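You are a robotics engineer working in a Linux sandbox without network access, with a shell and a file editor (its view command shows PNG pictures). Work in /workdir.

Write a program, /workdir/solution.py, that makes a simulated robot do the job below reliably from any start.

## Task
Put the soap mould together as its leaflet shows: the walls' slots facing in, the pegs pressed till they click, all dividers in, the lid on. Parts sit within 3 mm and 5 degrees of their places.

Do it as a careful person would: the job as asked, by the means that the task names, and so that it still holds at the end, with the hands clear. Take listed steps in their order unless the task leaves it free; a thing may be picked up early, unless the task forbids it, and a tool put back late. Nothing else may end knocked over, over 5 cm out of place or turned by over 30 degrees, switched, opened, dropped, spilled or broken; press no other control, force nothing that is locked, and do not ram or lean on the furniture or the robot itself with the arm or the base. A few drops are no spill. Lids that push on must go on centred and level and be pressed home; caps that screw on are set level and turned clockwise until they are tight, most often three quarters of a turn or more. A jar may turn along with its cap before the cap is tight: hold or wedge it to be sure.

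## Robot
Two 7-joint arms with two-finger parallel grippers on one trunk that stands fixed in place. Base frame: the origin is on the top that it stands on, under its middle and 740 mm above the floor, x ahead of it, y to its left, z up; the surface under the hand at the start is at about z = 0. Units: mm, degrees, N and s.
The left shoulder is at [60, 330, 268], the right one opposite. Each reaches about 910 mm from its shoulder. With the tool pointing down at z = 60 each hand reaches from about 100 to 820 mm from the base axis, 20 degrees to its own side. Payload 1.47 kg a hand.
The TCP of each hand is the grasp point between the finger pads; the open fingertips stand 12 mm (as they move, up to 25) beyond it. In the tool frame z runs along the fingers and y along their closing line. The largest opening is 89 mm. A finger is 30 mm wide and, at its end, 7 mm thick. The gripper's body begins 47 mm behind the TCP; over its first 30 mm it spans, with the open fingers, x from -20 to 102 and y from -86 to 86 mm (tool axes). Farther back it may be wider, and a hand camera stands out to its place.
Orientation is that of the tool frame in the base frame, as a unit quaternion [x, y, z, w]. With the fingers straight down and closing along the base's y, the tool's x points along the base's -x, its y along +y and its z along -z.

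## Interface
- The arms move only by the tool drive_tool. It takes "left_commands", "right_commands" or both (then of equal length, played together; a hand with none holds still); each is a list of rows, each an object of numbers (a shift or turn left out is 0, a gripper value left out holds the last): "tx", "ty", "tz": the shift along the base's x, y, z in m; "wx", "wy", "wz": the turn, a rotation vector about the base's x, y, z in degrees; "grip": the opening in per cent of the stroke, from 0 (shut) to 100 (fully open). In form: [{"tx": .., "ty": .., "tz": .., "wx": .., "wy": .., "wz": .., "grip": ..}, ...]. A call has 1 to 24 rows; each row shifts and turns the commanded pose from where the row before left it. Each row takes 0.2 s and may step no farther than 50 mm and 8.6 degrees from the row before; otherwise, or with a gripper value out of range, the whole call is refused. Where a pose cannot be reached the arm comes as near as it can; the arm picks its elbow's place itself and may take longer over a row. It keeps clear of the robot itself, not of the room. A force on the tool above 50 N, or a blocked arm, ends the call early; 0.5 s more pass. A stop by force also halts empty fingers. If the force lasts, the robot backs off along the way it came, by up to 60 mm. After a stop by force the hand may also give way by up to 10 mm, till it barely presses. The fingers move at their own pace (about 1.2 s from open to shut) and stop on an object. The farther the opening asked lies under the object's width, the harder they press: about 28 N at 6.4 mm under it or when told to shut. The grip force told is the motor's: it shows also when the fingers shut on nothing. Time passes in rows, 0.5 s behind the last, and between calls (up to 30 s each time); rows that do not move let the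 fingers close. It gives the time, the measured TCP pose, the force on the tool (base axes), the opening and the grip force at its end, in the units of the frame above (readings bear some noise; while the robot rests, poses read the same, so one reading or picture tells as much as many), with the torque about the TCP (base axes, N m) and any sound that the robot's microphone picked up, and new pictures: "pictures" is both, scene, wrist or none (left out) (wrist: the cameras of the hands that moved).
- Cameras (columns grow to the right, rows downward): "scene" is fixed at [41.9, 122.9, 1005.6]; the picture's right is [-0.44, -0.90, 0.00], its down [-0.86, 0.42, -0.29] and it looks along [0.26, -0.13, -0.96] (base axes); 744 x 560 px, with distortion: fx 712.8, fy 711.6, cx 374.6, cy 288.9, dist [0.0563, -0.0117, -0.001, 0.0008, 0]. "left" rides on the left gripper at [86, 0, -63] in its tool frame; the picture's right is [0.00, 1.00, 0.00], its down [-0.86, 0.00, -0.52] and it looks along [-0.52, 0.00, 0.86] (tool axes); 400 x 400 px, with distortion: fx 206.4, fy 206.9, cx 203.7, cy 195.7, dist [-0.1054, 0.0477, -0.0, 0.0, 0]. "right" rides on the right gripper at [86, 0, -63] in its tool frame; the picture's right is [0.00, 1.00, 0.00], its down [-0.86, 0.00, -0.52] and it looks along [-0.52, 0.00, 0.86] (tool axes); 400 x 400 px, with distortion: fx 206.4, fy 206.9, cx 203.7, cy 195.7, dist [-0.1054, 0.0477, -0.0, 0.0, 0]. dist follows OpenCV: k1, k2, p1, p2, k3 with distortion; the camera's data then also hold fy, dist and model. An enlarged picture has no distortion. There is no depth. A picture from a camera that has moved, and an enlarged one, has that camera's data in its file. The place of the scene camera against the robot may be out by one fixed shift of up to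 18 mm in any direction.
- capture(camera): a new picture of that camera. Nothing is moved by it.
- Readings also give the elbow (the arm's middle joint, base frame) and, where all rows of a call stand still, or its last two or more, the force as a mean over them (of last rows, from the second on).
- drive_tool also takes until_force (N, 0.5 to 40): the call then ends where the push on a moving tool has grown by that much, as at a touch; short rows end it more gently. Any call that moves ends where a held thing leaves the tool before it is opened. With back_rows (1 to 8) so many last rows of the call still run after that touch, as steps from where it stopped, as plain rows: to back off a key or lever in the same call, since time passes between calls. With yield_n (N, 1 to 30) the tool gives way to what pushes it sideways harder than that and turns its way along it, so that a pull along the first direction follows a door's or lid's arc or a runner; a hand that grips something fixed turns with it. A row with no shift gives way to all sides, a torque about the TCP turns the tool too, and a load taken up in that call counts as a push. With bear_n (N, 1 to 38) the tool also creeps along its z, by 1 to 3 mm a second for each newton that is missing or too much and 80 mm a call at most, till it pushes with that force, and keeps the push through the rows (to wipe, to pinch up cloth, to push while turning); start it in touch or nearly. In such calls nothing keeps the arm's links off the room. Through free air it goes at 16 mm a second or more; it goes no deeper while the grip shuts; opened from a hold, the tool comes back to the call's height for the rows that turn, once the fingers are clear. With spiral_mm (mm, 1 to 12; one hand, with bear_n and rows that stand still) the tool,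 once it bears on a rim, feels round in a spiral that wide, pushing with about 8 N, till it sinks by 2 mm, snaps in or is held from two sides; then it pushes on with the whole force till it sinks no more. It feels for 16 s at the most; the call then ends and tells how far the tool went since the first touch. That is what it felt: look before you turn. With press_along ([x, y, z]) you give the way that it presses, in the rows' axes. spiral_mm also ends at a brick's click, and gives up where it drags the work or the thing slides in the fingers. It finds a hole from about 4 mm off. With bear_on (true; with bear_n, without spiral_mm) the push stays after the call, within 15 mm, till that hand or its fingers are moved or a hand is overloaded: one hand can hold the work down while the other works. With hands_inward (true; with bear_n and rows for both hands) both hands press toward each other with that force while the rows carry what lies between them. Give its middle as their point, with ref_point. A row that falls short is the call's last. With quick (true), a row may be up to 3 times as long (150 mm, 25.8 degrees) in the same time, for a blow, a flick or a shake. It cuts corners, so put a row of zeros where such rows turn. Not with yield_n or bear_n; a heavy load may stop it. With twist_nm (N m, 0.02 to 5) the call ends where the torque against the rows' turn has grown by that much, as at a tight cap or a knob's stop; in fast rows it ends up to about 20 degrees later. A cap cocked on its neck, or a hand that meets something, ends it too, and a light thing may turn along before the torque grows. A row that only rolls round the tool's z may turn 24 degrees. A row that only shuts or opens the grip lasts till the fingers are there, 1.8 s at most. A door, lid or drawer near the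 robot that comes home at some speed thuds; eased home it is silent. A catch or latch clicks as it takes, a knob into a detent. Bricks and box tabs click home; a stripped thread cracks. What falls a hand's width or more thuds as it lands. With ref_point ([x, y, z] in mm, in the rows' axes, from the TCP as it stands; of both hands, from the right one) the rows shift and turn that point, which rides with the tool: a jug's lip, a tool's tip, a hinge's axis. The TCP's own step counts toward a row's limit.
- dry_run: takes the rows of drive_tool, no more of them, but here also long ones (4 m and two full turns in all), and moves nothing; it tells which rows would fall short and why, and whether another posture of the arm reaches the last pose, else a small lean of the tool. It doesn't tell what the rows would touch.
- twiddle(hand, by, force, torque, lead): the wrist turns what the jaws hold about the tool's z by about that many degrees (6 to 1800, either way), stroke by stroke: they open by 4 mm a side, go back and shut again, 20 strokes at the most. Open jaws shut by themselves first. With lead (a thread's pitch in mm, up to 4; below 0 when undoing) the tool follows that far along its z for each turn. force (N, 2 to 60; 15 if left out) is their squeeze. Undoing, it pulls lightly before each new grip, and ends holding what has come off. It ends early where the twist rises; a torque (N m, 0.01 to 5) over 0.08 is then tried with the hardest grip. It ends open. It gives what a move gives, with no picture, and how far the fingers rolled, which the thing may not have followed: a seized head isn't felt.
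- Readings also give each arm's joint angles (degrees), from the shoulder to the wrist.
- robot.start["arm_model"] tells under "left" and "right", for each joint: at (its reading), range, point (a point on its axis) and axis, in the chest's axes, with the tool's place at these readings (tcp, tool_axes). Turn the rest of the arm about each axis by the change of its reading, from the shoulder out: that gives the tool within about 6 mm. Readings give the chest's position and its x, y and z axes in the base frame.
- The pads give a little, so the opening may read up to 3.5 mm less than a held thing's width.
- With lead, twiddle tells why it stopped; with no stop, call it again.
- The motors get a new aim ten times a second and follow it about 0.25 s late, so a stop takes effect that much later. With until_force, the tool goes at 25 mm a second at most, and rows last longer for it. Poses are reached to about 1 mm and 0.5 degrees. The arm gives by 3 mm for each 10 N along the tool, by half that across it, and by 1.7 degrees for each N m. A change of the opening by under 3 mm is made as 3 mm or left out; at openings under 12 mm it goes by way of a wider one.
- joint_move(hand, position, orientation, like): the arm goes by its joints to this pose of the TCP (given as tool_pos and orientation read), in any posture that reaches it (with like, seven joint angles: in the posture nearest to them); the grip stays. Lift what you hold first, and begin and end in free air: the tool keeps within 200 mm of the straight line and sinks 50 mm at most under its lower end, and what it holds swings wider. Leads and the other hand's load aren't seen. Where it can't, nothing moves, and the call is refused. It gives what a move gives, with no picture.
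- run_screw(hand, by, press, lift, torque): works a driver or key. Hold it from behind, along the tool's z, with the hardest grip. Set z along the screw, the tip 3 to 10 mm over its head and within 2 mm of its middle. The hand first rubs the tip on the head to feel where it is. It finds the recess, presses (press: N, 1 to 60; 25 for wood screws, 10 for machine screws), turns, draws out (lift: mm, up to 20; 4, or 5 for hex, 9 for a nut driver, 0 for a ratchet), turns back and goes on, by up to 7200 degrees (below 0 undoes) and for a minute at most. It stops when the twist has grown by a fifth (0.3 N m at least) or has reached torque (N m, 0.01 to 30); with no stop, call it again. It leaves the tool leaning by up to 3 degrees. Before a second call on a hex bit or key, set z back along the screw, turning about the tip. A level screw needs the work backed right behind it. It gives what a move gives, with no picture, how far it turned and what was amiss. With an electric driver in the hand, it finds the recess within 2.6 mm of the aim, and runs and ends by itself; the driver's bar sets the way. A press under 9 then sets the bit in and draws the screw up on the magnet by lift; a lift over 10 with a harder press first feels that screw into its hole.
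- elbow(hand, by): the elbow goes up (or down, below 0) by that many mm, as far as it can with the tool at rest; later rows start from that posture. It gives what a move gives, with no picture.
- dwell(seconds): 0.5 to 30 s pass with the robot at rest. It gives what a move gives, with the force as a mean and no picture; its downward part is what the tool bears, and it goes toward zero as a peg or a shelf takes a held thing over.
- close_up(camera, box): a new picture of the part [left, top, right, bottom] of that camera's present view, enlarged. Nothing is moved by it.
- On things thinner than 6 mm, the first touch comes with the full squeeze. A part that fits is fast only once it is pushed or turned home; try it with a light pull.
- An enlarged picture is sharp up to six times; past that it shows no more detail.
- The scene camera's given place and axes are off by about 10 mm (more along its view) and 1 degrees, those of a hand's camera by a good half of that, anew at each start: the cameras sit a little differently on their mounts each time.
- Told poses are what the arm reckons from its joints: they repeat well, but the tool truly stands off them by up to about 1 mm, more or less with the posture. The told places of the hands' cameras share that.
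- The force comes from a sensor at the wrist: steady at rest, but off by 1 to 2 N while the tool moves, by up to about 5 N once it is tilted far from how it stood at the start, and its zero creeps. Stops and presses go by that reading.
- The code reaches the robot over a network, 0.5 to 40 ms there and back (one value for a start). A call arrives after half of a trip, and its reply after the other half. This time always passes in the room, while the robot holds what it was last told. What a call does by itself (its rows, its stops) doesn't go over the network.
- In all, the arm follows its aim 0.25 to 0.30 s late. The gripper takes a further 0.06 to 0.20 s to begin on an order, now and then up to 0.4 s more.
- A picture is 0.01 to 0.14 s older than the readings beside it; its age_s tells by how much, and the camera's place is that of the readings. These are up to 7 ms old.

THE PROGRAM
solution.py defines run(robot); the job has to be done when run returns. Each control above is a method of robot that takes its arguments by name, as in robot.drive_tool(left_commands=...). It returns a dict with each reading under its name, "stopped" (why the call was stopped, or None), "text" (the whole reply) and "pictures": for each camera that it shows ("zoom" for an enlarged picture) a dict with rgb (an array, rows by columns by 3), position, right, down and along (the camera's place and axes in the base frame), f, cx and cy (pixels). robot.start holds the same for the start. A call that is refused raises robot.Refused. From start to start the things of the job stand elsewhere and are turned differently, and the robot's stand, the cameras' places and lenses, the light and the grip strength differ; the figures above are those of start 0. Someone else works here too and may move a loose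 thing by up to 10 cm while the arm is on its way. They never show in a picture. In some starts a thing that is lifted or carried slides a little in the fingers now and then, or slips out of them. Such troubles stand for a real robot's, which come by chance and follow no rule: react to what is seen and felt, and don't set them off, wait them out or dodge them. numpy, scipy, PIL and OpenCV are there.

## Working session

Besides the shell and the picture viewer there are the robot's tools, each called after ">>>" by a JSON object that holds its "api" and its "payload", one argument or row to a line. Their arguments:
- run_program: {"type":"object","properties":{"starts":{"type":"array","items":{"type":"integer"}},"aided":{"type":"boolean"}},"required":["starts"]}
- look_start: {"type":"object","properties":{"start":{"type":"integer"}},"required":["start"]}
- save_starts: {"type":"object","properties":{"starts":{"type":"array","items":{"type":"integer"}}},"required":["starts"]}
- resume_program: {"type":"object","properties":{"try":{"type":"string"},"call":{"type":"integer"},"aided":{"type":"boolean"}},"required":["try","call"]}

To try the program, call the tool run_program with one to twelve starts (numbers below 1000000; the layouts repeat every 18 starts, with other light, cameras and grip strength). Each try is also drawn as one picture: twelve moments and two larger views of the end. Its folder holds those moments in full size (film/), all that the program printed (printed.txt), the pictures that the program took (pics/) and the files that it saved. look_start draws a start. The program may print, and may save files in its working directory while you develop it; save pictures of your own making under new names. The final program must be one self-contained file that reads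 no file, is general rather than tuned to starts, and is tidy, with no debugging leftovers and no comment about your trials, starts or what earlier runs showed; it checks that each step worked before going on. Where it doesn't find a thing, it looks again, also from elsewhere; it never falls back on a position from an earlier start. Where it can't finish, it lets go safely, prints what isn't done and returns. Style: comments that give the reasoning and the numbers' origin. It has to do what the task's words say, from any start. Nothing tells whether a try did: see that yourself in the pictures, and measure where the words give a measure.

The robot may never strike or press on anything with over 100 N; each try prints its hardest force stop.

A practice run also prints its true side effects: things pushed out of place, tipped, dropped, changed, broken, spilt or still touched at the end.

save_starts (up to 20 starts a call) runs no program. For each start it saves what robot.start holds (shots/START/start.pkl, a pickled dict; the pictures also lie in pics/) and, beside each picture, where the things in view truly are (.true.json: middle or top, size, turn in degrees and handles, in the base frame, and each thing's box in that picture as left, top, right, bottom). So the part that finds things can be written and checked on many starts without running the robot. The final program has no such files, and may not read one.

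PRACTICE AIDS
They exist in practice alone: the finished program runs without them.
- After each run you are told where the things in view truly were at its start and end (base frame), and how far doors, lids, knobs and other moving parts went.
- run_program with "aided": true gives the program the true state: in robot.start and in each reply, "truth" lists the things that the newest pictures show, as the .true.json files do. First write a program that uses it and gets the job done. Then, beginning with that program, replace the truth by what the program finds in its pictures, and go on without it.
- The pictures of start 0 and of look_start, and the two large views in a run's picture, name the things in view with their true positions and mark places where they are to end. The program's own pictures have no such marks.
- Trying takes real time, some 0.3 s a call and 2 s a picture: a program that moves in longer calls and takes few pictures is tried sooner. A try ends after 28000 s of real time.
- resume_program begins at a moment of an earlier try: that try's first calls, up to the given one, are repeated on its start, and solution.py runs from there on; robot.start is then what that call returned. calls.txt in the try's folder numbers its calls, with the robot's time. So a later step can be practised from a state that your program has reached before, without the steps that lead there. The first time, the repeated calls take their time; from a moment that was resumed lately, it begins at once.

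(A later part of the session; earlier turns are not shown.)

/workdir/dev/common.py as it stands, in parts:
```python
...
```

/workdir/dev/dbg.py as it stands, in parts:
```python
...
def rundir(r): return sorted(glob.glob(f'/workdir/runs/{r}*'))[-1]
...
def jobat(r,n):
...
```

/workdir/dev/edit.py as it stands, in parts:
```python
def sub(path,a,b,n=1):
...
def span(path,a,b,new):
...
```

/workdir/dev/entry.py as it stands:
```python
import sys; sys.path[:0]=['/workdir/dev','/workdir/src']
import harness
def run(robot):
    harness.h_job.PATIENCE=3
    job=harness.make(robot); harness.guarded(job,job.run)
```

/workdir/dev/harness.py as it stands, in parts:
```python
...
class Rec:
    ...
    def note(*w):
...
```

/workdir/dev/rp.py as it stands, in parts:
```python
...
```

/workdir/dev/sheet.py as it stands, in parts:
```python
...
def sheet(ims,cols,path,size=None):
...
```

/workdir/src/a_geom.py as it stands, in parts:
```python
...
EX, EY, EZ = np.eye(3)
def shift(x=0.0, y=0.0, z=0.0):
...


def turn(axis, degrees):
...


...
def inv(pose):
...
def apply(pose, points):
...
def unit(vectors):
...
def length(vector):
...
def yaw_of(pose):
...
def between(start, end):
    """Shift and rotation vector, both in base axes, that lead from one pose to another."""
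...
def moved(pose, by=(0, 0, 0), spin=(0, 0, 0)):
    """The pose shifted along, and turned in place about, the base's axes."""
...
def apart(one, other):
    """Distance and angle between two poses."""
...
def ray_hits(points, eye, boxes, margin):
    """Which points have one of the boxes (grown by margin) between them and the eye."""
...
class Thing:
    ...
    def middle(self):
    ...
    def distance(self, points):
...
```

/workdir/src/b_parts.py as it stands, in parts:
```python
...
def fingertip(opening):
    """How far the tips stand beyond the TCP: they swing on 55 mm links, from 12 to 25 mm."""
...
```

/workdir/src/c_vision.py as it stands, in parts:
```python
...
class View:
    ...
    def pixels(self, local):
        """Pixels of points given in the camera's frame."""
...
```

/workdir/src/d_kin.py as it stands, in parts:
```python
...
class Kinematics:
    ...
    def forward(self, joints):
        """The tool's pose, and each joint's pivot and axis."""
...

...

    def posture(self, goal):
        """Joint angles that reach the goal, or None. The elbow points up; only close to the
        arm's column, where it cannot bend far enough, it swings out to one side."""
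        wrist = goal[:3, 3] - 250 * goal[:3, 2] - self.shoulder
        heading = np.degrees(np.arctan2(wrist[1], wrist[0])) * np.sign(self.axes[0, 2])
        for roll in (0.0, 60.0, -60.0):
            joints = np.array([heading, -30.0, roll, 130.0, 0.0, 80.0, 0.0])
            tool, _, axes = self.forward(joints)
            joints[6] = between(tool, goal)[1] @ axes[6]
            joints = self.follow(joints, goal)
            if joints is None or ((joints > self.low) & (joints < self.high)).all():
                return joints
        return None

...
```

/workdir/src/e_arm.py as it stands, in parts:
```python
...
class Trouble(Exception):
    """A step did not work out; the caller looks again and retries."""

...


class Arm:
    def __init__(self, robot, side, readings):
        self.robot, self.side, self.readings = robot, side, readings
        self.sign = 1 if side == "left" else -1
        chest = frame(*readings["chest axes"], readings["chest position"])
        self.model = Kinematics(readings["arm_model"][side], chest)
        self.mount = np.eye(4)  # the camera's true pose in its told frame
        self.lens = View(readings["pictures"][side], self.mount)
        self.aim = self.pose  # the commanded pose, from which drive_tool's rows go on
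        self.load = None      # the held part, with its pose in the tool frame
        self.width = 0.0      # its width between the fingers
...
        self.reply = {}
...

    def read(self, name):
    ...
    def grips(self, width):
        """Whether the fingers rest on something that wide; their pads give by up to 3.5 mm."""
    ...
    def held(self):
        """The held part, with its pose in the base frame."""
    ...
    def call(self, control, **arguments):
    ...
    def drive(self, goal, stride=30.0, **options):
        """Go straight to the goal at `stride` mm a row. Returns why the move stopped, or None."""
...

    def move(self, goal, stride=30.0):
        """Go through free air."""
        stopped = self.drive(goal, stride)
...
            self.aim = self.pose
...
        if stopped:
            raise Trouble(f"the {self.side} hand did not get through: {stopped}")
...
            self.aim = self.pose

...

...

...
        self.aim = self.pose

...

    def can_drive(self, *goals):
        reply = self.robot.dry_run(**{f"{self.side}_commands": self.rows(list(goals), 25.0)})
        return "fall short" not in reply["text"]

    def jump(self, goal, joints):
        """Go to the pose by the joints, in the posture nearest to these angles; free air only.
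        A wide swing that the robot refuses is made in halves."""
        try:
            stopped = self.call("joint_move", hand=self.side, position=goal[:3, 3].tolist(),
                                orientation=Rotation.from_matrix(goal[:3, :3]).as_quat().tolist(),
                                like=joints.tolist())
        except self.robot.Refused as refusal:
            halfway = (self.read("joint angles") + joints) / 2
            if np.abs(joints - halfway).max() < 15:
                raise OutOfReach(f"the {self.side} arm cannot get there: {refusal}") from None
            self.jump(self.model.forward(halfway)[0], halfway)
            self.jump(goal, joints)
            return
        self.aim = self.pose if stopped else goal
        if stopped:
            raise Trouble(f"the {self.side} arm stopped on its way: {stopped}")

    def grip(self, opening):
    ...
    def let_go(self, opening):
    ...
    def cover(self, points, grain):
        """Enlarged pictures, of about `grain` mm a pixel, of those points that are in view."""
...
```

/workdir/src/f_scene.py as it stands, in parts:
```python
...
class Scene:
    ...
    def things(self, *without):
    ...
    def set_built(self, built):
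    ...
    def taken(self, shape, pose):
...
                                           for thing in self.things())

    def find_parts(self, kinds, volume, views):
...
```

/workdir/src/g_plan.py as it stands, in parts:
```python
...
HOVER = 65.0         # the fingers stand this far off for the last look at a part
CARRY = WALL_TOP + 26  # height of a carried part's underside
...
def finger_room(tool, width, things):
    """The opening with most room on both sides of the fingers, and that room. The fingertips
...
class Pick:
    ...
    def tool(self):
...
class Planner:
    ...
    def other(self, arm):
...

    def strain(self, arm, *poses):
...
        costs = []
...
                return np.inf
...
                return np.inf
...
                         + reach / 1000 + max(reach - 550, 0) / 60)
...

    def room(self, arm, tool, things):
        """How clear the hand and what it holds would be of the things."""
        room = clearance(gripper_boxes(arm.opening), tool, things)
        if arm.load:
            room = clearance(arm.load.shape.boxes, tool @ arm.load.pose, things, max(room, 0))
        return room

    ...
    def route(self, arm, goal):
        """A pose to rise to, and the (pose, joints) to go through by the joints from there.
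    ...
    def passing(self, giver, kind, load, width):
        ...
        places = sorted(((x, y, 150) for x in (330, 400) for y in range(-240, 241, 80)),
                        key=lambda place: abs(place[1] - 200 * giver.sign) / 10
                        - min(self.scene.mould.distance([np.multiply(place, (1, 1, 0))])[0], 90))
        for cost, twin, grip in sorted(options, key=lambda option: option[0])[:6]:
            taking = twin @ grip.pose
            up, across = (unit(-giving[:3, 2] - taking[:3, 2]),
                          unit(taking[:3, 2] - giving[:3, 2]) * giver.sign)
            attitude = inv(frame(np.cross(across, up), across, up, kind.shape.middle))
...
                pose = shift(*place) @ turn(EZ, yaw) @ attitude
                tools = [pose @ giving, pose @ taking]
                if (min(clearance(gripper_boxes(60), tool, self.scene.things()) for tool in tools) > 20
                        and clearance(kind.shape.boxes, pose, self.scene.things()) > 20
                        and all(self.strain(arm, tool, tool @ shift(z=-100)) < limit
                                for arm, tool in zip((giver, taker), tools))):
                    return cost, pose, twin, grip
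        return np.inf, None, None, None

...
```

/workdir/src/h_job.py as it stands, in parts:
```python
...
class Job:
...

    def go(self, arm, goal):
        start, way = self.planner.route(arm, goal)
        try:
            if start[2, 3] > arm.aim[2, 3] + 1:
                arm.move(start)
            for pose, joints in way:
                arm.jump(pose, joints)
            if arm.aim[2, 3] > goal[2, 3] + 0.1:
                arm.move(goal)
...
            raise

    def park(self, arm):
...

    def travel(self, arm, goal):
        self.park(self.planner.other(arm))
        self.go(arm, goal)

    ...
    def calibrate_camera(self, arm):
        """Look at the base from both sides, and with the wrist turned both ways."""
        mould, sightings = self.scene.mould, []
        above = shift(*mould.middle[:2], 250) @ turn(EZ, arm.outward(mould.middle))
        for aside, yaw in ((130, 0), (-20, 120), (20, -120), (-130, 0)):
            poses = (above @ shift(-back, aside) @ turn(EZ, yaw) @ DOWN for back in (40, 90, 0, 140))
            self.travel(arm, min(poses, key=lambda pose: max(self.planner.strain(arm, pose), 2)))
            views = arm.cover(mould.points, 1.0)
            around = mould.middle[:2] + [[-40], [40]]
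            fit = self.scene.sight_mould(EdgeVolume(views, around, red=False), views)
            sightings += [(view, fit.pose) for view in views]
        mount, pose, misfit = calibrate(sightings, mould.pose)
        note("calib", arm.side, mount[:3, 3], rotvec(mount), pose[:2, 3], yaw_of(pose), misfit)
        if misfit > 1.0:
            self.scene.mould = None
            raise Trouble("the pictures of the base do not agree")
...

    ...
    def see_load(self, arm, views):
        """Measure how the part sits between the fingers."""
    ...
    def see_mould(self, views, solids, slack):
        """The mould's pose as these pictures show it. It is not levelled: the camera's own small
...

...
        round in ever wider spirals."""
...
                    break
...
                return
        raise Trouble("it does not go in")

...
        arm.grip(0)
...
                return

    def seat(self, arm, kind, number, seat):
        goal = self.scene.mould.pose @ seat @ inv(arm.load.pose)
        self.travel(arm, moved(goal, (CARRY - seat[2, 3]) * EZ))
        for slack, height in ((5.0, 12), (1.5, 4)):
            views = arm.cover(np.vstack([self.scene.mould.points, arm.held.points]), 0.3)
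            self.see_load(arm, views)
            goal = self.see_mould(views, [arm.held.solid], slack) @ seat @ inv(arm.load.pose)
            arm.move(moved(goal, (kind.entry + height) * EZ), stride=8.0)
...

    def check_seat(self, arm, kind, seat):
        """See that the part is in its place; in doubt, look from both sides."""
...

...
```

```bash
cd /workdir/dev && python - <<'E'
from edit import *
# kinematics: the links as points
sub('src/d_kin.py','''    def posture(self, goal):''','''    def skeleton(self, joints):
        """Points along the arm, from the shoulder to the wrist."""
        pivots = self.forward(joints)[1][[0, 3, 4, 6]]
        return np.linspace(pivots[:-1], pivots[1:], 6).reshape(-1, 3)

    def posture(self, goal):''')
sub('src/e_arm.py','''        self.reply = {}
''','''        self.refused = []     # poses that the robot would not go to
        self.reply = {}
        # Out to its own side with the elbow over the column, it leaves the table to the other arm.
        self.parking = shift(380, 600 * self.sign, 330) @ DOWN
        self.parked_skeleton = self.model.skeleton(self.model.posture(self.parking))
''')
sub('src/e_arm.py','''class Arm:''','''class OutOfReach(Trouble):
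    """The robot would not go to a pose, most often to keep clear of itself."""


class Arm:''')
span('src/e_arm.py','    def move(self','    def can_drive','''    def move(self, goal, stride=30.0):
        """Go through free air."""
        stopped = self.drive(goal, stride)
        if "out of reach" in self.reply["text"] and apart(self.pose, goal)[0] > 6:
            self.aim = self.pose
            raise OutOfReach(f"the {self.side} arm falls short")
        if stopped:
            raise Trouble(f"the {self.side} hand did not get through: {stopped}")
        if apart(self.pose, goal)[0] > 2.5:  # a search leaves the aim a little off
            self.aim = self.pose

    def feel(self, goal, stride=2.0, force=3.5):
        """Go slowly until the goal or a push. The sensor errs by up to 2 N while moving."""
        return self.drive(goal, stride, until_force=force)

    def sink(self, height, force=3.5):
        """Feel straight down to this height of the tool."""
        return self.feel(moved(self.aim, (height - self.aim[2, 3]) * EZ), force=force)

    def search(self, radius):
        """Bear on the rim under the held part and feel round for the way in."""
        self.call("drive_tool", **{f"{self.side}_commands": [{"tz": 0.0}] * 4}, bear_n=7.0,
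                  press_along=[0, 0, -1], spiral_mm=radius)
        self.aim = self.pose

    def heard_click(self):
        return any(line.startswith("heard") and ("snap" in line or "click" in line)
                   for line in self.reply["text"].splitlines())

''')
sub('src/e_arm.py','raise Trouble(f"the {self.side} arm cannot get there','raise OutOfReach(f"the {self.side} arm cannot get there')
span('src/g_plan.py','    def strain(self','    def room(self','''    def strain(self, arm, *poses):
        """The cost of reaching these poses: far out, tightly folded, or with the elbow back or
        aside, is worse. The robot keeps the middle lines of its arms 180 to 220 mm apart."""
        costs = []
        for pose in poses:
            joints = arm.model.posture(pose)
            if joints is None or any(np.less(apart(pose, bad), (30, 12)).all() for bad in arm.refused):
                return np.inf
            gaps = arm.model.skeleton(joints)[:, None] - self.other(arm).parked_skeleton
            gap = np.linalg.norm(gaps, axis=2).min()
            if gap < 180:
                return np.inf
            reach = length((pose[:3, 3] - arm.model.shoulder)[:2])
            _, lift, roll, fold, *_, wrist = joints
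            costs.append(max(-lift - 55, 0) / 15 + abs(roll) / 60 + max(fold - 172, 0) / 10
                         + abs(wrist) / 300 + max(230 - gap, 0) / 20
                         + reach / 1000 + max(reach - 550, 0) / 60)
        return max(costs)

''')
sub('src/g_plan.py','''            for place, yaw in itertools.product(places[:6], (0, -30, 30)):''','''            for limit, place, yaw in itertools.product((1.1, 3.0), places[:6], (0, -30, 30)):''')
sub('src/g_plan.py','tool @ shift(z=-100)) < np.inf','tool @ shift(z=-100)) < limit')
sub('src/f_scene.py','''        """Whether a part there would be inside something known; 3 mm allow for a poor height."""
        core = apply(pose, shape.core) + 3 * EZ
        return any((thing.distance(core) < 0).mean() > 0.15 for thing in self.things())
''','''        """Whether a part there would be under the leaflet, whose drawings and stand resemble
        parts, or inside something known; 3 mm allow for a poor height."""
        core, leaflet = apply(pose, shape.core) + 3 * EZ, inv(self.stands[0].pose)
        covered = ray_hits(apply(leaflet, core), apply(leaflet, core[0] + 5000 * EZ), LEAFLET.boxes, 2.0)
        return covered.mean() > 0.6 or any((thing.distance(core) < 0).mean() > 0.15
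                                           for thing in self.things())
''')
span('src/h_job.py','    def go(self','    def travel(self','''    def go(self, arm, goal):
        start, way = self.planner.route(arm, goal)
        try:
            if start[2, 3] > arm.aim[2, 3] + 1:
                arm.move(start)
            for pose, joints in way:
                arm.jump(pose, joints)
            if arm.aim[2, 3] > goal[2, 3] + 0.1:
                arm.move(goal)
        except OutOfReach:
            arm.refused.append(goal)
            raise

    def park(self, arm):
        if apart(arm.aim, arm.parking)[0] > 5:
            self.go(arm, arm.parking)

''')
span('src/h_job.py','    def lower(self','    def check_seat','''    def lower(self, arm, home, short):
        """Lower the held part into its guides, till the tool is at most `short` above the height
        `home`. Where it only brushes them it goes on; where it stands on a rim, the hand feels
        round in ever wider spirals."""
        radii, height = [1.5, 2.5, 4.0], np.inf
        while arm.grips(arm.width):
            arm.sink(home - 2, force=3.5 if height == np.inf else 6.0)
            height, before = arm.pose[2, 3], height
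            note("  lower", height - home, arm.read("ft_force"), extra(arm))
            if height > max(home + short, before - 0.7):
                if not radii:
                    break
                arm.search(radii.pop(0))
                note("  search", arm.pose[2, 3] - home, arm.read("ft_force"), extra(arm))
            if arm.pose[2, 3] < home + short:
                return
        raise Trouble("it does not go in")

    def press_peg(self, arm, seat):
        """A peg slides in the grip from about 17 N on, so the shut fingertips press it home. They
        keep a little to the outside, away from the end wall."""
        top = apply(self.scene.mould.pose, seat[:3, 3] + (3 * np.sign(seat[0, 3]), 0, PEG_TOP))
        home = shift(*top) @ turn(EZ, yaw_of(arm.aim)) @ DOWN @ shift(z=-fingertip(0))
        arm.move(moved(arm.aim, (home[2, 3] + 20 - arm.aim[2, 3]) * EZ), stride=15.0)
        arm.grip(0)
        arm.move(moved(home, 17 * EZ))
        for force in (22.0, 40.0, 40.0):
            arm.sink(home[2, 3] - 30, force)  # the arm gives by half a millimetre a newton
            note("  press", force, *between(home, arm.pose), arm.read("ft_force"), extra(arm))
            if arm.heard_click():
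                return

    def seat(self, arm, kind, number, seat):
        goal = self.scene.mould.pose @ seat @ inv(arm.load.pose)
        self.travel(arm, moved(goal, (CARRY - seat[2, 3]) * EZ))
        for slack, height in ((5.0, 12), (1.5, 4)):
            views = arm.cover(np.vstack([self.scene.mould.points, arm.held.points]), 0.3)
            self.see_load(arm, views)
            goal = self.see_mould(views, [arm.held.solid], slack) @ seat @ inv(arm.load.pose)
            arm.move(moved(goal, (kind.entry + height) * EZ), stride=8.0)
        # A peg runs freely through the wall's foot and is tight for its last 12 mm.
        self.lower(arm, goal[2, 3], 15.0 if kind.shape is PEG else 1.5)
        if kind.shape is PEG:
            arm.sink(goal[2, 3] - 2, force=9.0)
            note("  push", *between(goal, arm.pose), extra(arm))
        arm.let_go(finger_room(arm.pose, arm.width, self.scene.things())[1])
        if kind.shape is PEG:
            self.press_peg(arm, seat)
        arm.move(arm.aim @ shift(z=-HOVER), stride=15.0)
        self.check_seat(arm, kind, seat)
        self.scene.set_built(self.scene.built + [(kind, number)])

''')
sub('src/h_job.py','for back in (40, 90, 140))','for back in (40, 90, 0, 140))')
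E
cd /workdir && cp dev/entry.py solution.py && sed -i 's/PATIENCE=2/PATIENCE=3/' solution.py dev/entry.py && python -c "import solution"
```

```text
(no output)
```

>>> {"api": "run_program", "payload": {
  "starts": [3,4],
  "aided": true
}}

```text
start 3: the program ran to its end; ended at 789 s after 744 calls; force stops 0; side effects: none; picture: runs/014_start3/film.png
truly, at the start (base frame, mm): soap mould base middle [321.0, 111.0, 12.0], turned 170.0 degrees; pale side wall middle [248.0, 393.0, 32.0], turned -86.0 degrees; pale side wall middle [298.0, 396.0, 32.0], turned -86.0 degrees; long divider middle [346.0, 400.0, 25.0], turned -86.0 degrees; short divider middle [388.0, 402.0, 25.0], turned -86.0 degrees; short divider middle [430.0, 405.0, 25.0], turned -86.0 degrees; short divider middle [472.0, 408.0, 25.0], turned -86.0 degrees; dark end wall middle [258.0, -150.0, 32.0], turned -90.0 degrees; dark end wall middle [330.0, -150.0, 32.0], turned -90.0 degrees; mould lid middle [457.0, -180.0, 26.0], turned -90.0 degrees; red locking peg middle [166.0, -276.0, 8.0], turned -161.0 degrees; red locking peg middle [232.0, -327.0, 8.0], turned -120.0 degrees; red locking peg middle [332.0, -268.0, 38.0], turned -90.0 degrees; red locking peg middle [474.0, -46.0, 8.0], turned 81.0 degrees; divider rack middle [358.0, 400.0, 10.0], turned -86.0 degrees; mould parts board middle [375.0, -180.0, 18.0], turned -90.0 degrees
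truly, at the end (base frame, mm): soap mould base middle [321.0, 112.0, 12.0], turned 169.0 degrees; pale side wall middle [310.0, 54.0, 39.0], turned -11.0 degrees; pale side wall middle [332.0, 168.0, 39.0], turned 169.0 degrees; long divider middle [321.0, 111.0, 40.0], turned 169.0 degrees; short divider middle [364.0, 102.0, 40.0], turned 79.0 degrees; short divider middle [321.0, 111.0, 40.0], turned 79.0 degrees; short divider middle [278.0, 119.0, 40.0], turned 79.0 degrees; dark end wall middle [215.0, 131.0, 39.0], turned -101.0 degrees; dark end wall middle [426.0, 90.0, 39.0], turned 79.0 degrees; mould lid middle [320.0, 111.0, 73.0], turned 169.0 degrees; red locking peg middle [213.0, 159.0, 29.0], turned 144.0 degrees; red locking peg middle [203.0, 108.0, 29.0], turned -92.0 degrees; red locking peg middle [429.0, 64.0, 29.0], turned -124.0 degrees; red locking peg middle [439.0, 115.0, 29.0], turned 105.0 degrees; divider rack middle [358.0, 400.0, 10.0], turned -86.0 degrees
peg: the right arm cannot get there: it found no way there; nothing moved
real 1602 cpu 133

start 4: the program ran to its end; ended at 670 s after 633 calls; force stops 0; side effects: mould peg0 is still touched; picture: runs/014_start4/film.png
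truly, at the start (base frame, mm): soap mould base middle [319.0, 13.0, 12.0], turned 2.0 degrees; pale side wall middle [246.0, 260.0, 32.0], turned -85.0 degrees; pale side wall middle [296.0, 264.0, 32.0], turned -85.0 degrees; long divider middle [344.0, 268.0, 25.0], turned -85.0 degrees; short divider middle [386.0, 271.0, 25.0], turned -85.0 degrees; short divider middle [428.0, 274.0, 25.0], turned -85.0 degrees; short divider middle [469.0, 278.0, 25.0], turned -85.0 degrees; dark end wall middle [288.0, -291.0, 32.0], turned 172.0 degrees; dark end wall middle [337.0, -167.0, 29.0], turned 65.0 degrees; mould lid middle [513.0, -388.0, 25.0], turned 38.0 degrees; red locking peg middle [210.0, -446.0, 8.0], turned -107.0 degrees; red locking peg middle [269.0, -409.0, 38.0], turned -91.0 degrees; red locking peg middle [306.0, -459.0, 8.0], turned -96.0 degrees; red locking peg middle [267.0, -347.0, 17.0], turned -8.0 degrees; divider rack middle [356.0, 269.0, 10.0], turned -85.0 degrees; mould parts board middle [355.0, -322.0, 18.0], turned -91.0 degrees
truly, at the end (base frame, mm): soap mould base middle [319.0, 13.0, 12.0], turned 2.0 degrees; pale side wall middle [317.0, 71.0, 39.0], turned -178.0 degrees; pale side wall middle [322.0, -45.0, 39.0], turned 3.0 degrees; long divider middle [343.0, 268.0, 25.0], turned -85.0 degrees; short divider middle [385.0, 271.0, 25.0], turned -85.0 degrees; short divider middle [427.0, 274.0, 25.0], turned -85.0 degrees; short divider middle [468.0, 278.0, 25.0], turned -85.0 degrees; dark end wall middle [212.0, 8.0, 39.0], turned -88.0 degrees; dark end wall middle [427.0, 17.0, 39.0], turned 92.0 degrees; mould lid middle [513.0, -388.0, 25.0], turned 38.0 degrees; red locking peg middle [201.0, 34.0,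 126.0], turned 174.0 degrees; red locking peg middle [433.0, 44.0, 29.0], turned -60.0 degrees; red locking peg middle [203.0, 34.0, 35.0], turned 179.0 degrees; divider rack middle [355.0, 268.0, 10.0], turned -85.0 degrees; mould parts board middle [355.0, -322.0, 18.0], turned -91.0 degrees; soap mould leaflet middle [627.0, -25.0, 133.0], turned -92.0 degrees
end wall: the fingers did not close on it
end wall: the right arm stopped on its way: stopped (right hand): the held thing left the tool; the commanded pose is now the measured one
peg: it does not sit in its place
peg: it does not sit in the fingers as it should
peg: it does not sit in the fingers as it should
peg: it does not sit in the fingers as it should
real 1245 cpu 146
```

```bash
cd /workdir; grep -v "plan\|  load\|hover\|down\|grip\|  mould\|pick\|pass\| in \[" runs/014_start3/log.txt | cut -c1-170
```

```text
#8 7s find mould 0.85 [318.96  98.78  14.71] -9.89
#16 24s calib left [-1.79  2.28  4.56] [-0.54 -1.   -0.17] [320.77 111.44] -10.02 0.16
#25 43s calib right [-6.6  -0.52  8.52] [-0.02  0.05 -0.65] [321.17 111.63] -10.0 0.15
#59 63s survey 24 26 leaflet0.58(629,103,133) rack0.56(358,401,10) board0.72(375,-180,18) lid0.77(457,-180,26) end0.72(331,-150,32) end0.71(259,-150,32) side0.72(298,396,
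#59 63s side wall
#68 96s   inspect 0.76 [298.06 396.25  31.96] [0.25 0.12 0.03] 0.3
#98 116s   lower -0.1 [ 0.3 -0.5  0.4] []
#104 119s   check 0.89 183 [-0.19 -0.08 -0.6 ] [0.25 0.18 0.04]
#104 119s side wall
#112 128s   inspect 0.75 [247.84 393.16  31.62] [-0.33  0.28 -0.32] 0.2
#141 152s   lower 0.08 [ 0.  -0.7 -0.1] []
#147 155s   check 0.79 176 [0.12 0.08 0.11] [ 0.09 -0.06 -0.1 ]
#147 155s end wall
#153 159s   inspect 0.75 [ 258.17 -150.08   32.43] [-0.64 -0.12  0.21] 0.4
#180 186s   lower 5.38 [-0.2  0.  -0.6] []
#181 187s   lower -0.12 [-0.5 -0.8  2. ] []
#187 190s   check 0.81 380 [ 0.53 -0.04 -0.89] [-0.1  -0.24 -0.01]
#187 190s end wall
#197 196s   inspect 0.75 [ 330.56 -150.04   32.38] [-0.14  0.06  0.39] 0.2
#225 221s   lower 0.45 [0.3 0.5 0.1] []
#231 224s   check 0.79 356 [0.07 0.25 0.57] [-0.44  0.   -0.13]
#231 224s peg
#235 236s   inspect 0.94 [ 332.51 -267.56   36.47] [ 0.31 -0.01 -0.43] 1.0
#265 259s   lower 12.05 [ 0.6  0.6 -0.8] []
#266 261s   push [0.1  0.45 5.55] [ 0.07  0.04 -0.02] []
#271 269s   press 22.0 [2.59 4.25 6.14] [ 0.78 -0.3   0.11] [-0.2 -0.6  2.1] []
#272 273s   press 40.0 [6.39 9.85 4.74] [ 1.68 -0.49  0.22] [-0.6 -0.8  3.2] []
#273 277s   press 40.0 [10.69 14.05 -7.56] [ 1.85 -1.2  -0.01] [-7.  -7.5 36.6] ['heard: snap']
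#278 278s   check 0.89 47 [-0.32 -0.26  0.86] [1.36 0.54 0.  ]
#278 278s peg
#282 297s   inspect 0.87 [474.11 -45.62   8.49] [ 0.32  0.22 -0.12] 89.8
#321 348s   lower 14.67 [ 0.6 -0.8 -0.2] []
#322 350s   push [ 0.18 -0.16  6.47] [-0.01  0.18  0.09] []
#327 358s   press 22.0 [ 2.96 -2.45  4.74] [-0.35 -0.08  0.1 ] [-0.3 -0.2 -0.3] []
#328 362s   press 40.0 [ 5.06 -4.55  0.64] [-0.45  0.16  0.1 ] [-1.2  0.3  1.6] ['heard: snap']
#333 363s   check 0.91 28 [ 0.16 -0.16 -0.11] [ 0.95  0.13 -0.  ]
#333 363s peg
#338 383s   inspect 0.86 [ 232.58 -326.72    8.67] [-0.36  0.08  0.19] 90.6
#379 434s   lower 11.96 [ 0.4 -0.8 -1.1] []
#380 436s   push [0.58 0.13 4.06] [-0.08 -0.08  0.01] []
#385 444s   press 22.0 [ 1.13 -1.28  0.24] [-0.02 -0.23  0.12] [-0.1  0.3  1.5] ['heard: snap']
#390 446s   check 0.84 38 [ 0.31 -0.03  0.13] [ 0.61 -1.04  0.  ]
#390 446s peg
#394 456s   inspect 0.86 [ 166.16 -275.61    8.3 ] [-0.1   0.15 -0.34] 90.1
#410 477s TROUBLE the right arm cannot get there: it found no way there; nothing moved
#417 481s find mould 0.76 [320.91 111.91  11.69] -10.67
#420 492s   laid [179.99 -20.12  10.04] [-0.02 -0.03 -4.84] [-0.18 -0.09  0.24]
#464 522s survey 30 16 leaflet0.66(607,98,130) rack0.64(358,401,9) board0.76(375,-179,17) lid0.76(457,-180,25) long0.81(346,399,26) short0.86(387,403,25) short0.88(430,40
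#464 522s peg
#468 543s   inspect 0.84 [167.4  -25.48   8.36] [-0.61 -1.55 -0.09] 90.3
#507 584s   lower 11.49 [ 0.7 -2.  -3.3] []
#508 586s   push [0.52 0.03 4.29] [-0.11 -0.09  0.06] []
#513 593s   press 22.0 [ 1.09 -1.6   0.34] [-0.    0.   -0.05] [-0.5 -0.9  1.1] ['heard: snap']
#518 595s   check 0.87 38 [ 0.33  0.21 -0.16] [ 0.64 -0.81 -0.  ]
#518 595s long divider
#524 602s   inspect 0.86 [345.71 399.78  24.16] [-0.08  1.07 -1.8 ] 0.2
#559 625s   lower 0.01 [-0.1 -0.7 -0.3] []
#565 628s   check 0.91 204 [-0.4   0.16 -0.6 ] [ 0.02  0.3  -0.06]
#565 628s short divider
#570 637s   inspect 0.92 [471.51 408.12  24.  ] [ 0.2  -0.56 -1.32] 0.3
#598 660s   lower -0.26 [-0.1 -0.7  1.2] []
#604 662s   check 0.95 92 [ 0.14  0.14 -0.53] [ 0.38  0.08 -0.09]
#604 662s short divider
#610 670s   inspect 0.91 [429.56 405.3   23.97] [-0.16 -0.1  -1.48] 0.2
#638 689s   lower 35.08 [ 0.2 -0.4 -0.3] []
#639 690s   lower 34.58 [-0.2 -0.1 -0.5] []
#640 710s   search -1.02 [-1.1 -0.6  6.2] ['the left tool went since the first touch: [-0.3, 0.2, -0.3]']
#648 713s   check 0.95 95 [-0.17  0.15 -0.46] [ 0.22 -0.35  0.7 ]
#648 713s short divider
#654 721s   inspect 0.91 [387.64 402.29  24.25] [ 0.71 -0.38 -0.77] 0.3
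#682 747s   lower -0.12 [ 0.  -0.9  2.1] []
#688 749s   check 0.95 94 [ 0.3   0.08 -0.58] [0.38 0.36 0.06]
#688 749s lid
#699 759s   inspect 0.63 [ 456.74 -180.02   25.32] [-0.61 -0.41 -0.17] 0.4
#737 782s   lower -0.96 [ 0.4  0.4 -2.1] []
#743 785s   check 0.62 322 [-0.69 -0.27 -1.15] [-0.6   0.2   0.22]
#744 788s DONE
```

```bash
cd /workdir && awk '$1>="#1"' runs/014_start4/log.txt | awk '{n=substr($1,2)+0} n>=155' | grep -v "  mould\|down\| in \[" | cut -c1-260
```

```text
#157 148s   inspect 0.61 [ 337.   -166.61   27.88] [-0.46  0.24  0.39] 3.8
#157 148s   plan 0.8
#157 148s   pick right lean 4 26.0 [ 0.    0.   44.92]
#162 155s   hover 0.72 [ 0.18 -1.24  0.25] [-0.28 -0.28  0.11]
#167 160s   grip 12.0 12 [ 0.   0.  -0.1] 27.1
#171 163s   load 0.79 0.79 182 [-0.15  0.23 -0.31] [-0.08  0.08  0.07]
#179 166s   load 0.79 0.79 243 [ 0.29  0.05 -0.17] [-0.06 -0.28  0.03]
#184 168s   load 0.78 0.78 147 [ 0.02 -0.23 -0.27] [ 0.02  0.26 -0.05]
#187 176s   lower -0.02 [ 0.1 -0.3  0.7] []
#193 178s   check 0.82 255 [0.39 0.82 0.43] [ 0.57 -0.2  -0.05]
#193 178s end wall
#193 178s   plan 0.9
#199 183s   inspect 0.77 [ 288.67 -290.93   32.03] [ 0.42 -0.16  1.22] 0.2
#199 183s   plan 0.9
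#199 183s   pick right lean 0 26.0 [ 0.    0.   44.92]
#202 186s   hover 0.73 [-0.46  0.39 -0.14] [ 0.03 -0.04 -0.05]
#207 191s   grip 2.4 12 [0.1 0.2 0.1] 0.1
#207 191s TROUBLE the fingers did not close on it
#250 216s survey 30 24 leaflet0.63(601,-23,129) rack0.58(354,269,9) board0.68(355,-322,16) end0.74(359,-256,31) lid0.71(514,-388,23) long0.77(342,269,23) short0.88(426,276,23) short0.84(384,272,23) short0.83(468,279,22) peg0.80(269,-345,16) peg0.77(306,-459,6)
#250 216s end wall
#250 216s   plan 0.5
#258 242s   inspect 0.72 [ 360.02 -256.07   33.37] [ 1.   -0.17  2.33] 0.3
#258 242s   plan 0.5
#258 242s   pick right lean 0 26.0 [ 0.    0.   44.92]
#262 246s   hover 0.69 [-0.61 -0.7  -0.49] [-0.21 -0.05 -0.05]
#267 251s   grip 12.0 12 [0.3 0.2 0. ] 24.3
#271 254s   load 0.74 0.75 182 [-0.1  -0.12  0.85] [ 0.04  0.51 -0.04]
#272 255s TROUBLE the right arm stopped on its way: stopped (right hand): the held thing left the tool; the commanded pose is now the measured one
#307 275s survey 24 20 leaflet0.60(625,-22,133) rack0.58(355,269,9) board0.57(355,-323,17) lid0.67(514,-389,23) short0.90(469,279,25) long0.80(343,268,25) short0.87(427,276,25) end0.60(356,-208,29) short0.82(385,272,25) peg0.77(269,-346,15) peg0.70(307,-459,9)
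#307 275s end wall
#307 275s   plan 3.3
#315 301s   inspect 0.67 [ 356.76 -208.29   30.98] [1.06 0.04 1.72] 78.8
#315 301s   plan 3.3
#315 301s   pick right lean 12 24.0 [ 34.   -44.85   5.  ]
#319 305s   hover 0.72 [-0.33 -0.25 -0.1 ] [-0.12 -0.07 -0.1 ]
#324 311s   grip 10.0 10 [0.4 0.  0. ] 28.3
#328 313s   load 0.81 0.81 219 [-0.11  0.1   0.33] [0.23 0.39 0.07]
#336 322s   load 0.72 0.72 342 [-0.13  0.56  0.88] [-0.14 -0.09 -0.03]
#336 322s   pass 0.85 [-1.42 -1.08 -0.88] [-0.11  0.    0.01]
#339 327s   grip 12.0 12 [ 0.  -0.5  0.2] 28.1
#351 336s   load 0.79 0.79 217 [ 0.12 -0.57  0.55] [-0.2   0.   -0.24]
#361 338s   load 0.76 0.76 242 [-0.18 -0.2  -0.8 ] [-0.24  0.03 -0.1 ]
#364 346s   lower -0.14 [ 0.1 -0.2 -0.2] []
#370 349s   check 0.74 250 [-0.67 -0.15  0.03] [-0.07  0.7  -0.11]
#370 349s peg
#370 349s   plan 2.4
#375 360s   inspect 0.93 [ 269.8  -408.69   36.45] [ 1.26 -0.29  3.81] 1.1
#375 360s   plan 2.4
#375 360s   pick right lean 1 30.0 [ 0.    0.   55.99]
#378 367s   hover 0.93 [-0.42 -0.13 -0.02] [-0.03  0.01  0.02]
#383 372s   grip 15.6 16.0 [0.2 0.2 0.1] 27.1
#386 374s   load 0.84 0.81 55 [-1.46 -0.16  0.32] [-0.03 -0.05 -0.  ]
#393 377s   load 0.86 0.86 83 [-0.35  0.34  0.71] [-0.21  1.19 -0.  ]
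#400 379s   load 0.85 0.85 113 [ 0.05 -0.19  0.15] [ 0.02  0.37 -0.  ]
#402 383s   lower 12.7 [ 0.2 -0.1  0.3] []
#403 385s   push [-1.01 -0.07  5.  ] [0.12 0.07 0.18] []
#408 394s   press 22.0 [0.39 1.63 0.64] [-0.23  0.11  0.3 ] [-0.7 -0.2  2.5] ['heard: snap']
#413 395s   check 0.87 38 [-0.52 -0.16  0.33] [-0.28  1.12 -0.01]
#413 395s peg
#413 395s   plan 4.6
#417 406s   inspect 0.87 [ 269.13 -345.38   18.3 ] [0.59 0.81 3.4 ] 90.3
#417 406s   plan 3.6
#417 406s   pick right lean 0 30.0 [  0.   -18.99  18.  ]
#420 412s   hover 0.88 [ 1.02 -0.2  -0.11] [-0.06 -0.04  0.  ]
#425 417s   grip 16.0 16.0 [0.2 0.2 0.3] 24.0
#428 420s   load 0.74 0.8 62 [-3.59 -0.1   4.82] [ 0.   -1.96  0.02]
#434 427s   load 0.69 0.7 100 [ 1.45 -0.22 -2.4 ] [0.   0.63 0.1 ]
#434 427s   pass 0.87 [-0.05 -0.46 -0.48] [-0.12  0.    0.  ]
#437 431s   grip 16.0 16.0 [ 0.  -2.1  1.4] 23.3
#447 440s   load 0.84 0.85 77 [-1.57 -0.79  1.63] [-0.44  0.04  0.  ]
#454 442s   load 0.87 0.87 91 [-0.29  0.    0.39] [-0.35  0.44  0.01]
#456 446s   lower 14.11 [ 0.5 -0.7  0.3] []
#457 448s   push [-0.02 -0.77  6.11] [-0.3   0.    0.08] []
#462 456s   press 22.0 [ 1.1  -3.26  0.64] [-0.35  0.11 -0.15] [-0.1  0.1  1.5] ['heard: snap']
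#467 459s   check 0.88 27 [0.12 0.4  0.09] [ 0.76  0.38 -0.01]
#467 459s peg
#467 459s   plan 5.1
#472 472s   inspect 0.85 [ 306.52 -458.18    8.93] [-0.34  1.04  0.16] 90.7
#472 472s   plan 5.3
#472 472s   pick right lean 1 22.0 [  0.   -18.99  18.  ]
#475 479s   hover 0.78 [-0.5  -0.24 -0.18] [-0.   -0.02 -0.22]
#480 484s   grip 16.0 16.0 [0.2 0.1 0.6] 26.6
#483 487s   load 0.88 0.88 57 [-0.5   0.38  0.98] [-0.01  0.28  0.07]
#489 497s   load 0.57 0.56 104 [ 0.59 -0.32  0.72] [0.01 0.28 0.05]
#489 497s   pass 0.83 [-2.47 -0.64  0.07] [-0.04  0.   -0.  ]
#492 501s   grip 16.0 16.0 [ 1.9 -0.5  0. ] 25.0
#502 512s   load 0.83 0.85 78 [-0.01 -0.6   0.16] [-0.19  1.53  0.01]
#509 514s   load 0.86 0.86 112 [ 0.55 -0.55 -0.07] [-0.1   0.36  0.01]
#511 518s   lower 13.63 [ 0.2 -0.7  0.7] []
#512 520s   push [ 0.28 -0.68  5.83] [ 0.05 -0.24 -0.21] []
#517 527s   press 22.0 [ 1.59 -5.89  6.44] [-0.79 -0.47 -0.21] [-0.4  0.2  3.8] []
#518 530s   press 40.0 [  3.49 -10.89   5.64] [-1.36 -0.6  -0.21] [-1.4  1.5  5.3] []
#519 532s   press 40.0 [  4.99 -13.69   5.14] [-1.36 -0.72 -0.21] [-1.   1.4  5.3] []
#524 534s   check 0.89 38 [0.44 0.52 5.28] [0.4  0.22 0.01]
#528 543s   check 0.83 78 [-0.17  0.04  6.43] [-0.21 -0.01 -0.05]
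#528 543s TROUBLE it does not sit in its place
#569 564s survey 30 21 leaflet0.63(601,-23,129) rack0.58(354,270,9) board0.71(355,-322,16) lid0.71(514,-388,23) long0.78(344,269,22) short0.88(427,275,21) short0.89(384,273,21) short0.81(468,279,20) peg0.75(209,-445,6)
#569 564s peg
#569 564s   plan 11.3
#573 594s   inspect 0.85 [ 209.92 -445.33    8.25] [0.8  0.11 2.31] 89.8
#573 594s   plan 10.4
#573 594s   pick right lean 15 63.0 [  0.   -17.77  24.5 ]
#576 608s   hover 0.86 [0.08 0.25 0.02] [-0.   -0.01  0.31]
#581 613s   grip 48.8 49.0 [0.1 0.6 3.5] 25.5
#584 616s   load 0.86 0.86 60 [-0.41 -0.21  0.74] [-0.03  0.    0.04]
#586 623s   laid [ 339.75 -499.85    7.87] [-0.18  0.14 -0.91] [ 0.03  0.19 -0.13]
#588 625s peg
#588 625s   plan 2.7
#592 631s   inspect 0.86 [ 341.28 -498.4     8.96] [1.53 1.45 1.09] 90.2
#592 631s   plan 2.7
#592 631s   pick right lean 0 30.0 [  0.   -18.99  18.  ]
#595 635s   hover 0.87 [ 0.19 -0.09 -0.17] [-0.03 -0.06  0.07]
#600 640s   grip 15.6 16.0 [0.  0.5 0.2] 23.7
#603 643s   load 0.74 0.75 59 [-0.82  0.12  0.37] [-0.    0.54  0.03]
#609 651s   load 0.69 0.71 99 [-0.67 -0.17  1.2 ] [ 0.01 -0.32  0.13]
#609 651s   pass 0.85 [-0.24 -0.4  -0.48] [-0.02  0.   -0.  ]
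#612 656s   grip 15.6 16.0 [ 0.1 -0.8  0. ] 23.9
#622 665s   load 0.84 0.86 73 [-2.17 -0.99  3.19] [ 0.07  1.52 -0.  ]
#629 667s   load 0.3 0.25 90 [-0.15 -0.09 -0.07] [-0.06  0.06  0.  ]
#629 667s TROUBLE it does not sit in the fingers as it should
#631 669s   load 0.3 0.26 47 [-0.39 -0.09 -0.2 ] [ 0.01 -0.03  0.  ]
#631 669s TROUBLE it does not sit in the fingers as it should
#633 670s   load 0.33 0.3 48 [-0.07  0.04 -0.16] [-0.01  0.    0.  ]
#633 670s TROUBLE it does not sit in the fingers as it should
```

```bash
cd /workdir/dev && cat > t13.py <<'E'
from dbg import *
import re
ims=[]; acc=[]
for run in ('012_start1','014_start3','014_start4'):
    L=open(rundir(run)+'/log.txt').read().split('\n')
    for i,l in enumerate(L):
        if 'hover' in l and '-18.99' in L[i-1]:
            n=int(l.split()[0][1:]); j=jobat(run,n); vs=views(run,n); v=vs[0]
            t=min([t for t in j.scene.loose if t.shape is PEG],key=lambda t:min(length((t.middle-a.pose[:3,3])[:2]) for a in j.arms))
            p=t.pose.copy(); z=8 if t.middle[2]<12 else 17; p[2,3]+=z-t.middle[2]
            f=Fit(PEG,p,vs,[],(3,3,.01,.3,.3,2))
            eye=apply(inv(f.pose),v.pose[:3,3]); fl=np.cross(EZ,unit(eye*[1,1,0]))
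            zz,rr=np.meshgrid(np.arange(-8,57,.05),np.arange(-11,11,.05))
            P=zz.reshape(-1,1)*EZ+rr.reshape(-1,1)*fl
            px=v.pixels(apply(inv(v.pose)@f.pose,P)).reshape(*zz.shape,2).astype(np.float32)
            im=cv2.remap(v.rgb,px,None,cv2.INTER_CUBIC)
            g=np.linalg.norm(cv2.Sobel(cv2.GaussianBlur(im.astype(np.float32),(0,0),6),-1,0,1),axis=2)
            w=[]
            for z in (4,8,12,16,25,29,33,37,41,45):
                c=g[:,int((z+8)/.05)-15:int((z+8)/.05)+15].mean(1); r0=4 if z<22 else 8
                a=[rr[np.argmax(c*(np.abs(rr[:,0]-s*r0)<1.2)),0] for s in (-1,1)]; w.append((a[1]-a[0])/2)
            print(run,n,round(f.support,2),np.array(w),eye.round()); acc.append(w)
            for z in (0,22,49): cv2.line(im,(int((z+8)/.05),0),(int((z+8)/.05),440),(0,255,0),1)
            ims.append(cv2.resize(im,None,fx=.6,fy=.6,interpolation=cv2.INTER_AREA))
print(np.median(acc,0)); sheet(ims[:8],2,'/workdir/dev/a.png')
E
python t13.py
```

```text
012_start1 370 0.9 [3.9  3.9  3.93 3.9  7.73 7.75 7.7  7.65 7.73 7.7 ] [ -1. 146. -64.]
012_start1 462 0.89 [3.9  3.93 3.35 3.35 7.83 7.8  7.75 7.83 7.6  7.65] [ -1. 147. -64.]
014_start3 285 0.78 [3.9  3.9  3.85 3.85 7.88 7.9  7.93 7.9  7.9  7.88] [  7. 141. 100.]
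014_start3 471 0.88 [3.93 3.9  3.93 4.58 7.6  7.98 8.   8.48 7.83 7.8 ] [ -7. 141. -64.]
014_start4 420 0.88 [4.03 4.08 4.03 4.08 8.1  8.1  8.15 8.15 8.1  8.1 ] [ -1. 156. -69.]
014_start4 475 0.78 [3.88 3.73 3.78 3.75 7.85 7.85 7.78 7.8  7.83 7.85] [  3. 155. 105.]
014_start4 595 0.87 [3.93 3.93 3.93 3.93 7.63 7.75 7.7  7.6  7.68 7.7 ] [ -38. -150.  -70.]
[3.9  3.9  3.93 3.9  7.83 7.85 7.78 7.83 7.83 7.8 ]
```

View /workdir/dev/a.png

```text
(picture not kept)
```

```bash
cd /workdir && sed -n '/def lower/,$p' src/h_job.py | head -5; python dev/rp.py 014_start3 right 404 421 j; grep "^#39[4-9]\|^#40\|^#41" runs/014_start3/log.txt | cut -c1-200; grep -o "heard: [a-z ,]*" runs/014*/replies.txt | sort | uniq -c
```

```text
    def lower(self, arm, home, short):
        """Lower the held part into its guides, till the tool is at most `short` above the height
        `home`. Where it only brushes them it goes on; where it stands on a rim, the hand feels
        round in ever wider spirals."""
        radii, height = [1.5, 2.5, 4.0], np.inf
#404 d [] 473.7 [180.8, -270.2, 117.5] F [0.4, 0.2, -0.5] o 16.0 [51.1, -61.5, -30.7, 174.1, -22.1, 79.8, 27.0] []
#407 joint_move [('hand', 'right')] 475.9 [299.5, -272.3, 116.7] F [0.1, 0.1, -0.2] o 16.0 [-2.8, -42.0, 14.7, 171.3, 20.8, 48.7, 81.6] []
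#409 joint_move [('hand', 'right')] 477.2 [349.0, -324.7, 89.4] F [-0.1, 0.2, -0.3] o 16.0 [-29.9, -32.4, 37.5, 169.8, 41.8, 33.4, 109.3] []
#411 d [] 478.2 [348.6, -325.5, 121.8] F [0.3, 0.4, -0.3] o 16.0 [-30.1, -40.4, 34.5, 168.1, 38.3, 42.9, 111.0] []
#413 joint_move [('hand', 'right')] 481.3 [261.4, 57.6, 259.6] F [0.4, 0.3, -0.4] o 16.0 [62.8, -16.6, 2.3, 132.6, -7.6, 51.6, 9.0] []
#418 joint_move [('hand', 'right')] 487.3 [180.4, -27.3, 120.5] F [0.3, 0.3, -0.2] o 16.0 [4.8, -15.2, 59.5, 142.3, 19.7, 61.3, 163.0] []
#419 d [] 488.2 [179.5, -27.3, 70.3] F [0.2, 0.4, -0.6] o 16.0 [-0.3, -2.3, 66.0, 145.5, 9.4, 49.4, 171.6] []
#420 d [('until_force', 3.5)] 492.3 [179.9, -27.5, 40.0] F [0.6, 0.1, 0.0] o 16.0 [33.3, 4.6, 32.1, 146.6, 3.8, 43.1, 175.6] ['stopped in row 16 (right hand): the force on the tool changed by as much as was asked; the']
#421 d [] 493.5 [179.9, -27.5, 40.0] F [0.3, 0.2, -0.3] o 30.0 [33.3, 4.6, 32.1, 146.6, 3.8, 43.0, 175.6] []
#394 456s   inspect 0.86 [ 166.16 -275.61    8.3 ] [-0.1   0.15 -0.34] 90.1
#394 456s   plan 12.9
#394 456s   pick right lean 15 30.0 [  0.   -21.14  40.47]
#397 465s   hover 0.79 [-0.2  -0.13 -0.16] [ 0.01 -0.03  0.04]
#401 470s   down [-0.07  0.15  0.32] [-0.05 -0.12 -0.05] False
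#402 471s   grip 16.0 16.0 [ 0.5  0.4 -0.2] 25.6
#405 474s   load 0.8 0.83 48 [-3.65  0.14  2.49] [-0.01 -0.95  0.01]
#410 477s TROUBLE the right arm cannot get there: it found no way there; nothing moved
#412 478s   load 0.83 0.82 48 [-0.29 -0.02 -0.05] [-0.   -0.16 -0.  ]
#417 481s find mould 0.76 [320.91 111.91  11.69] -10.67
      4 runs/014_start3/replies.txt:heard: snap
      2 runs/014_start4/replies.txt:heard: snap
```

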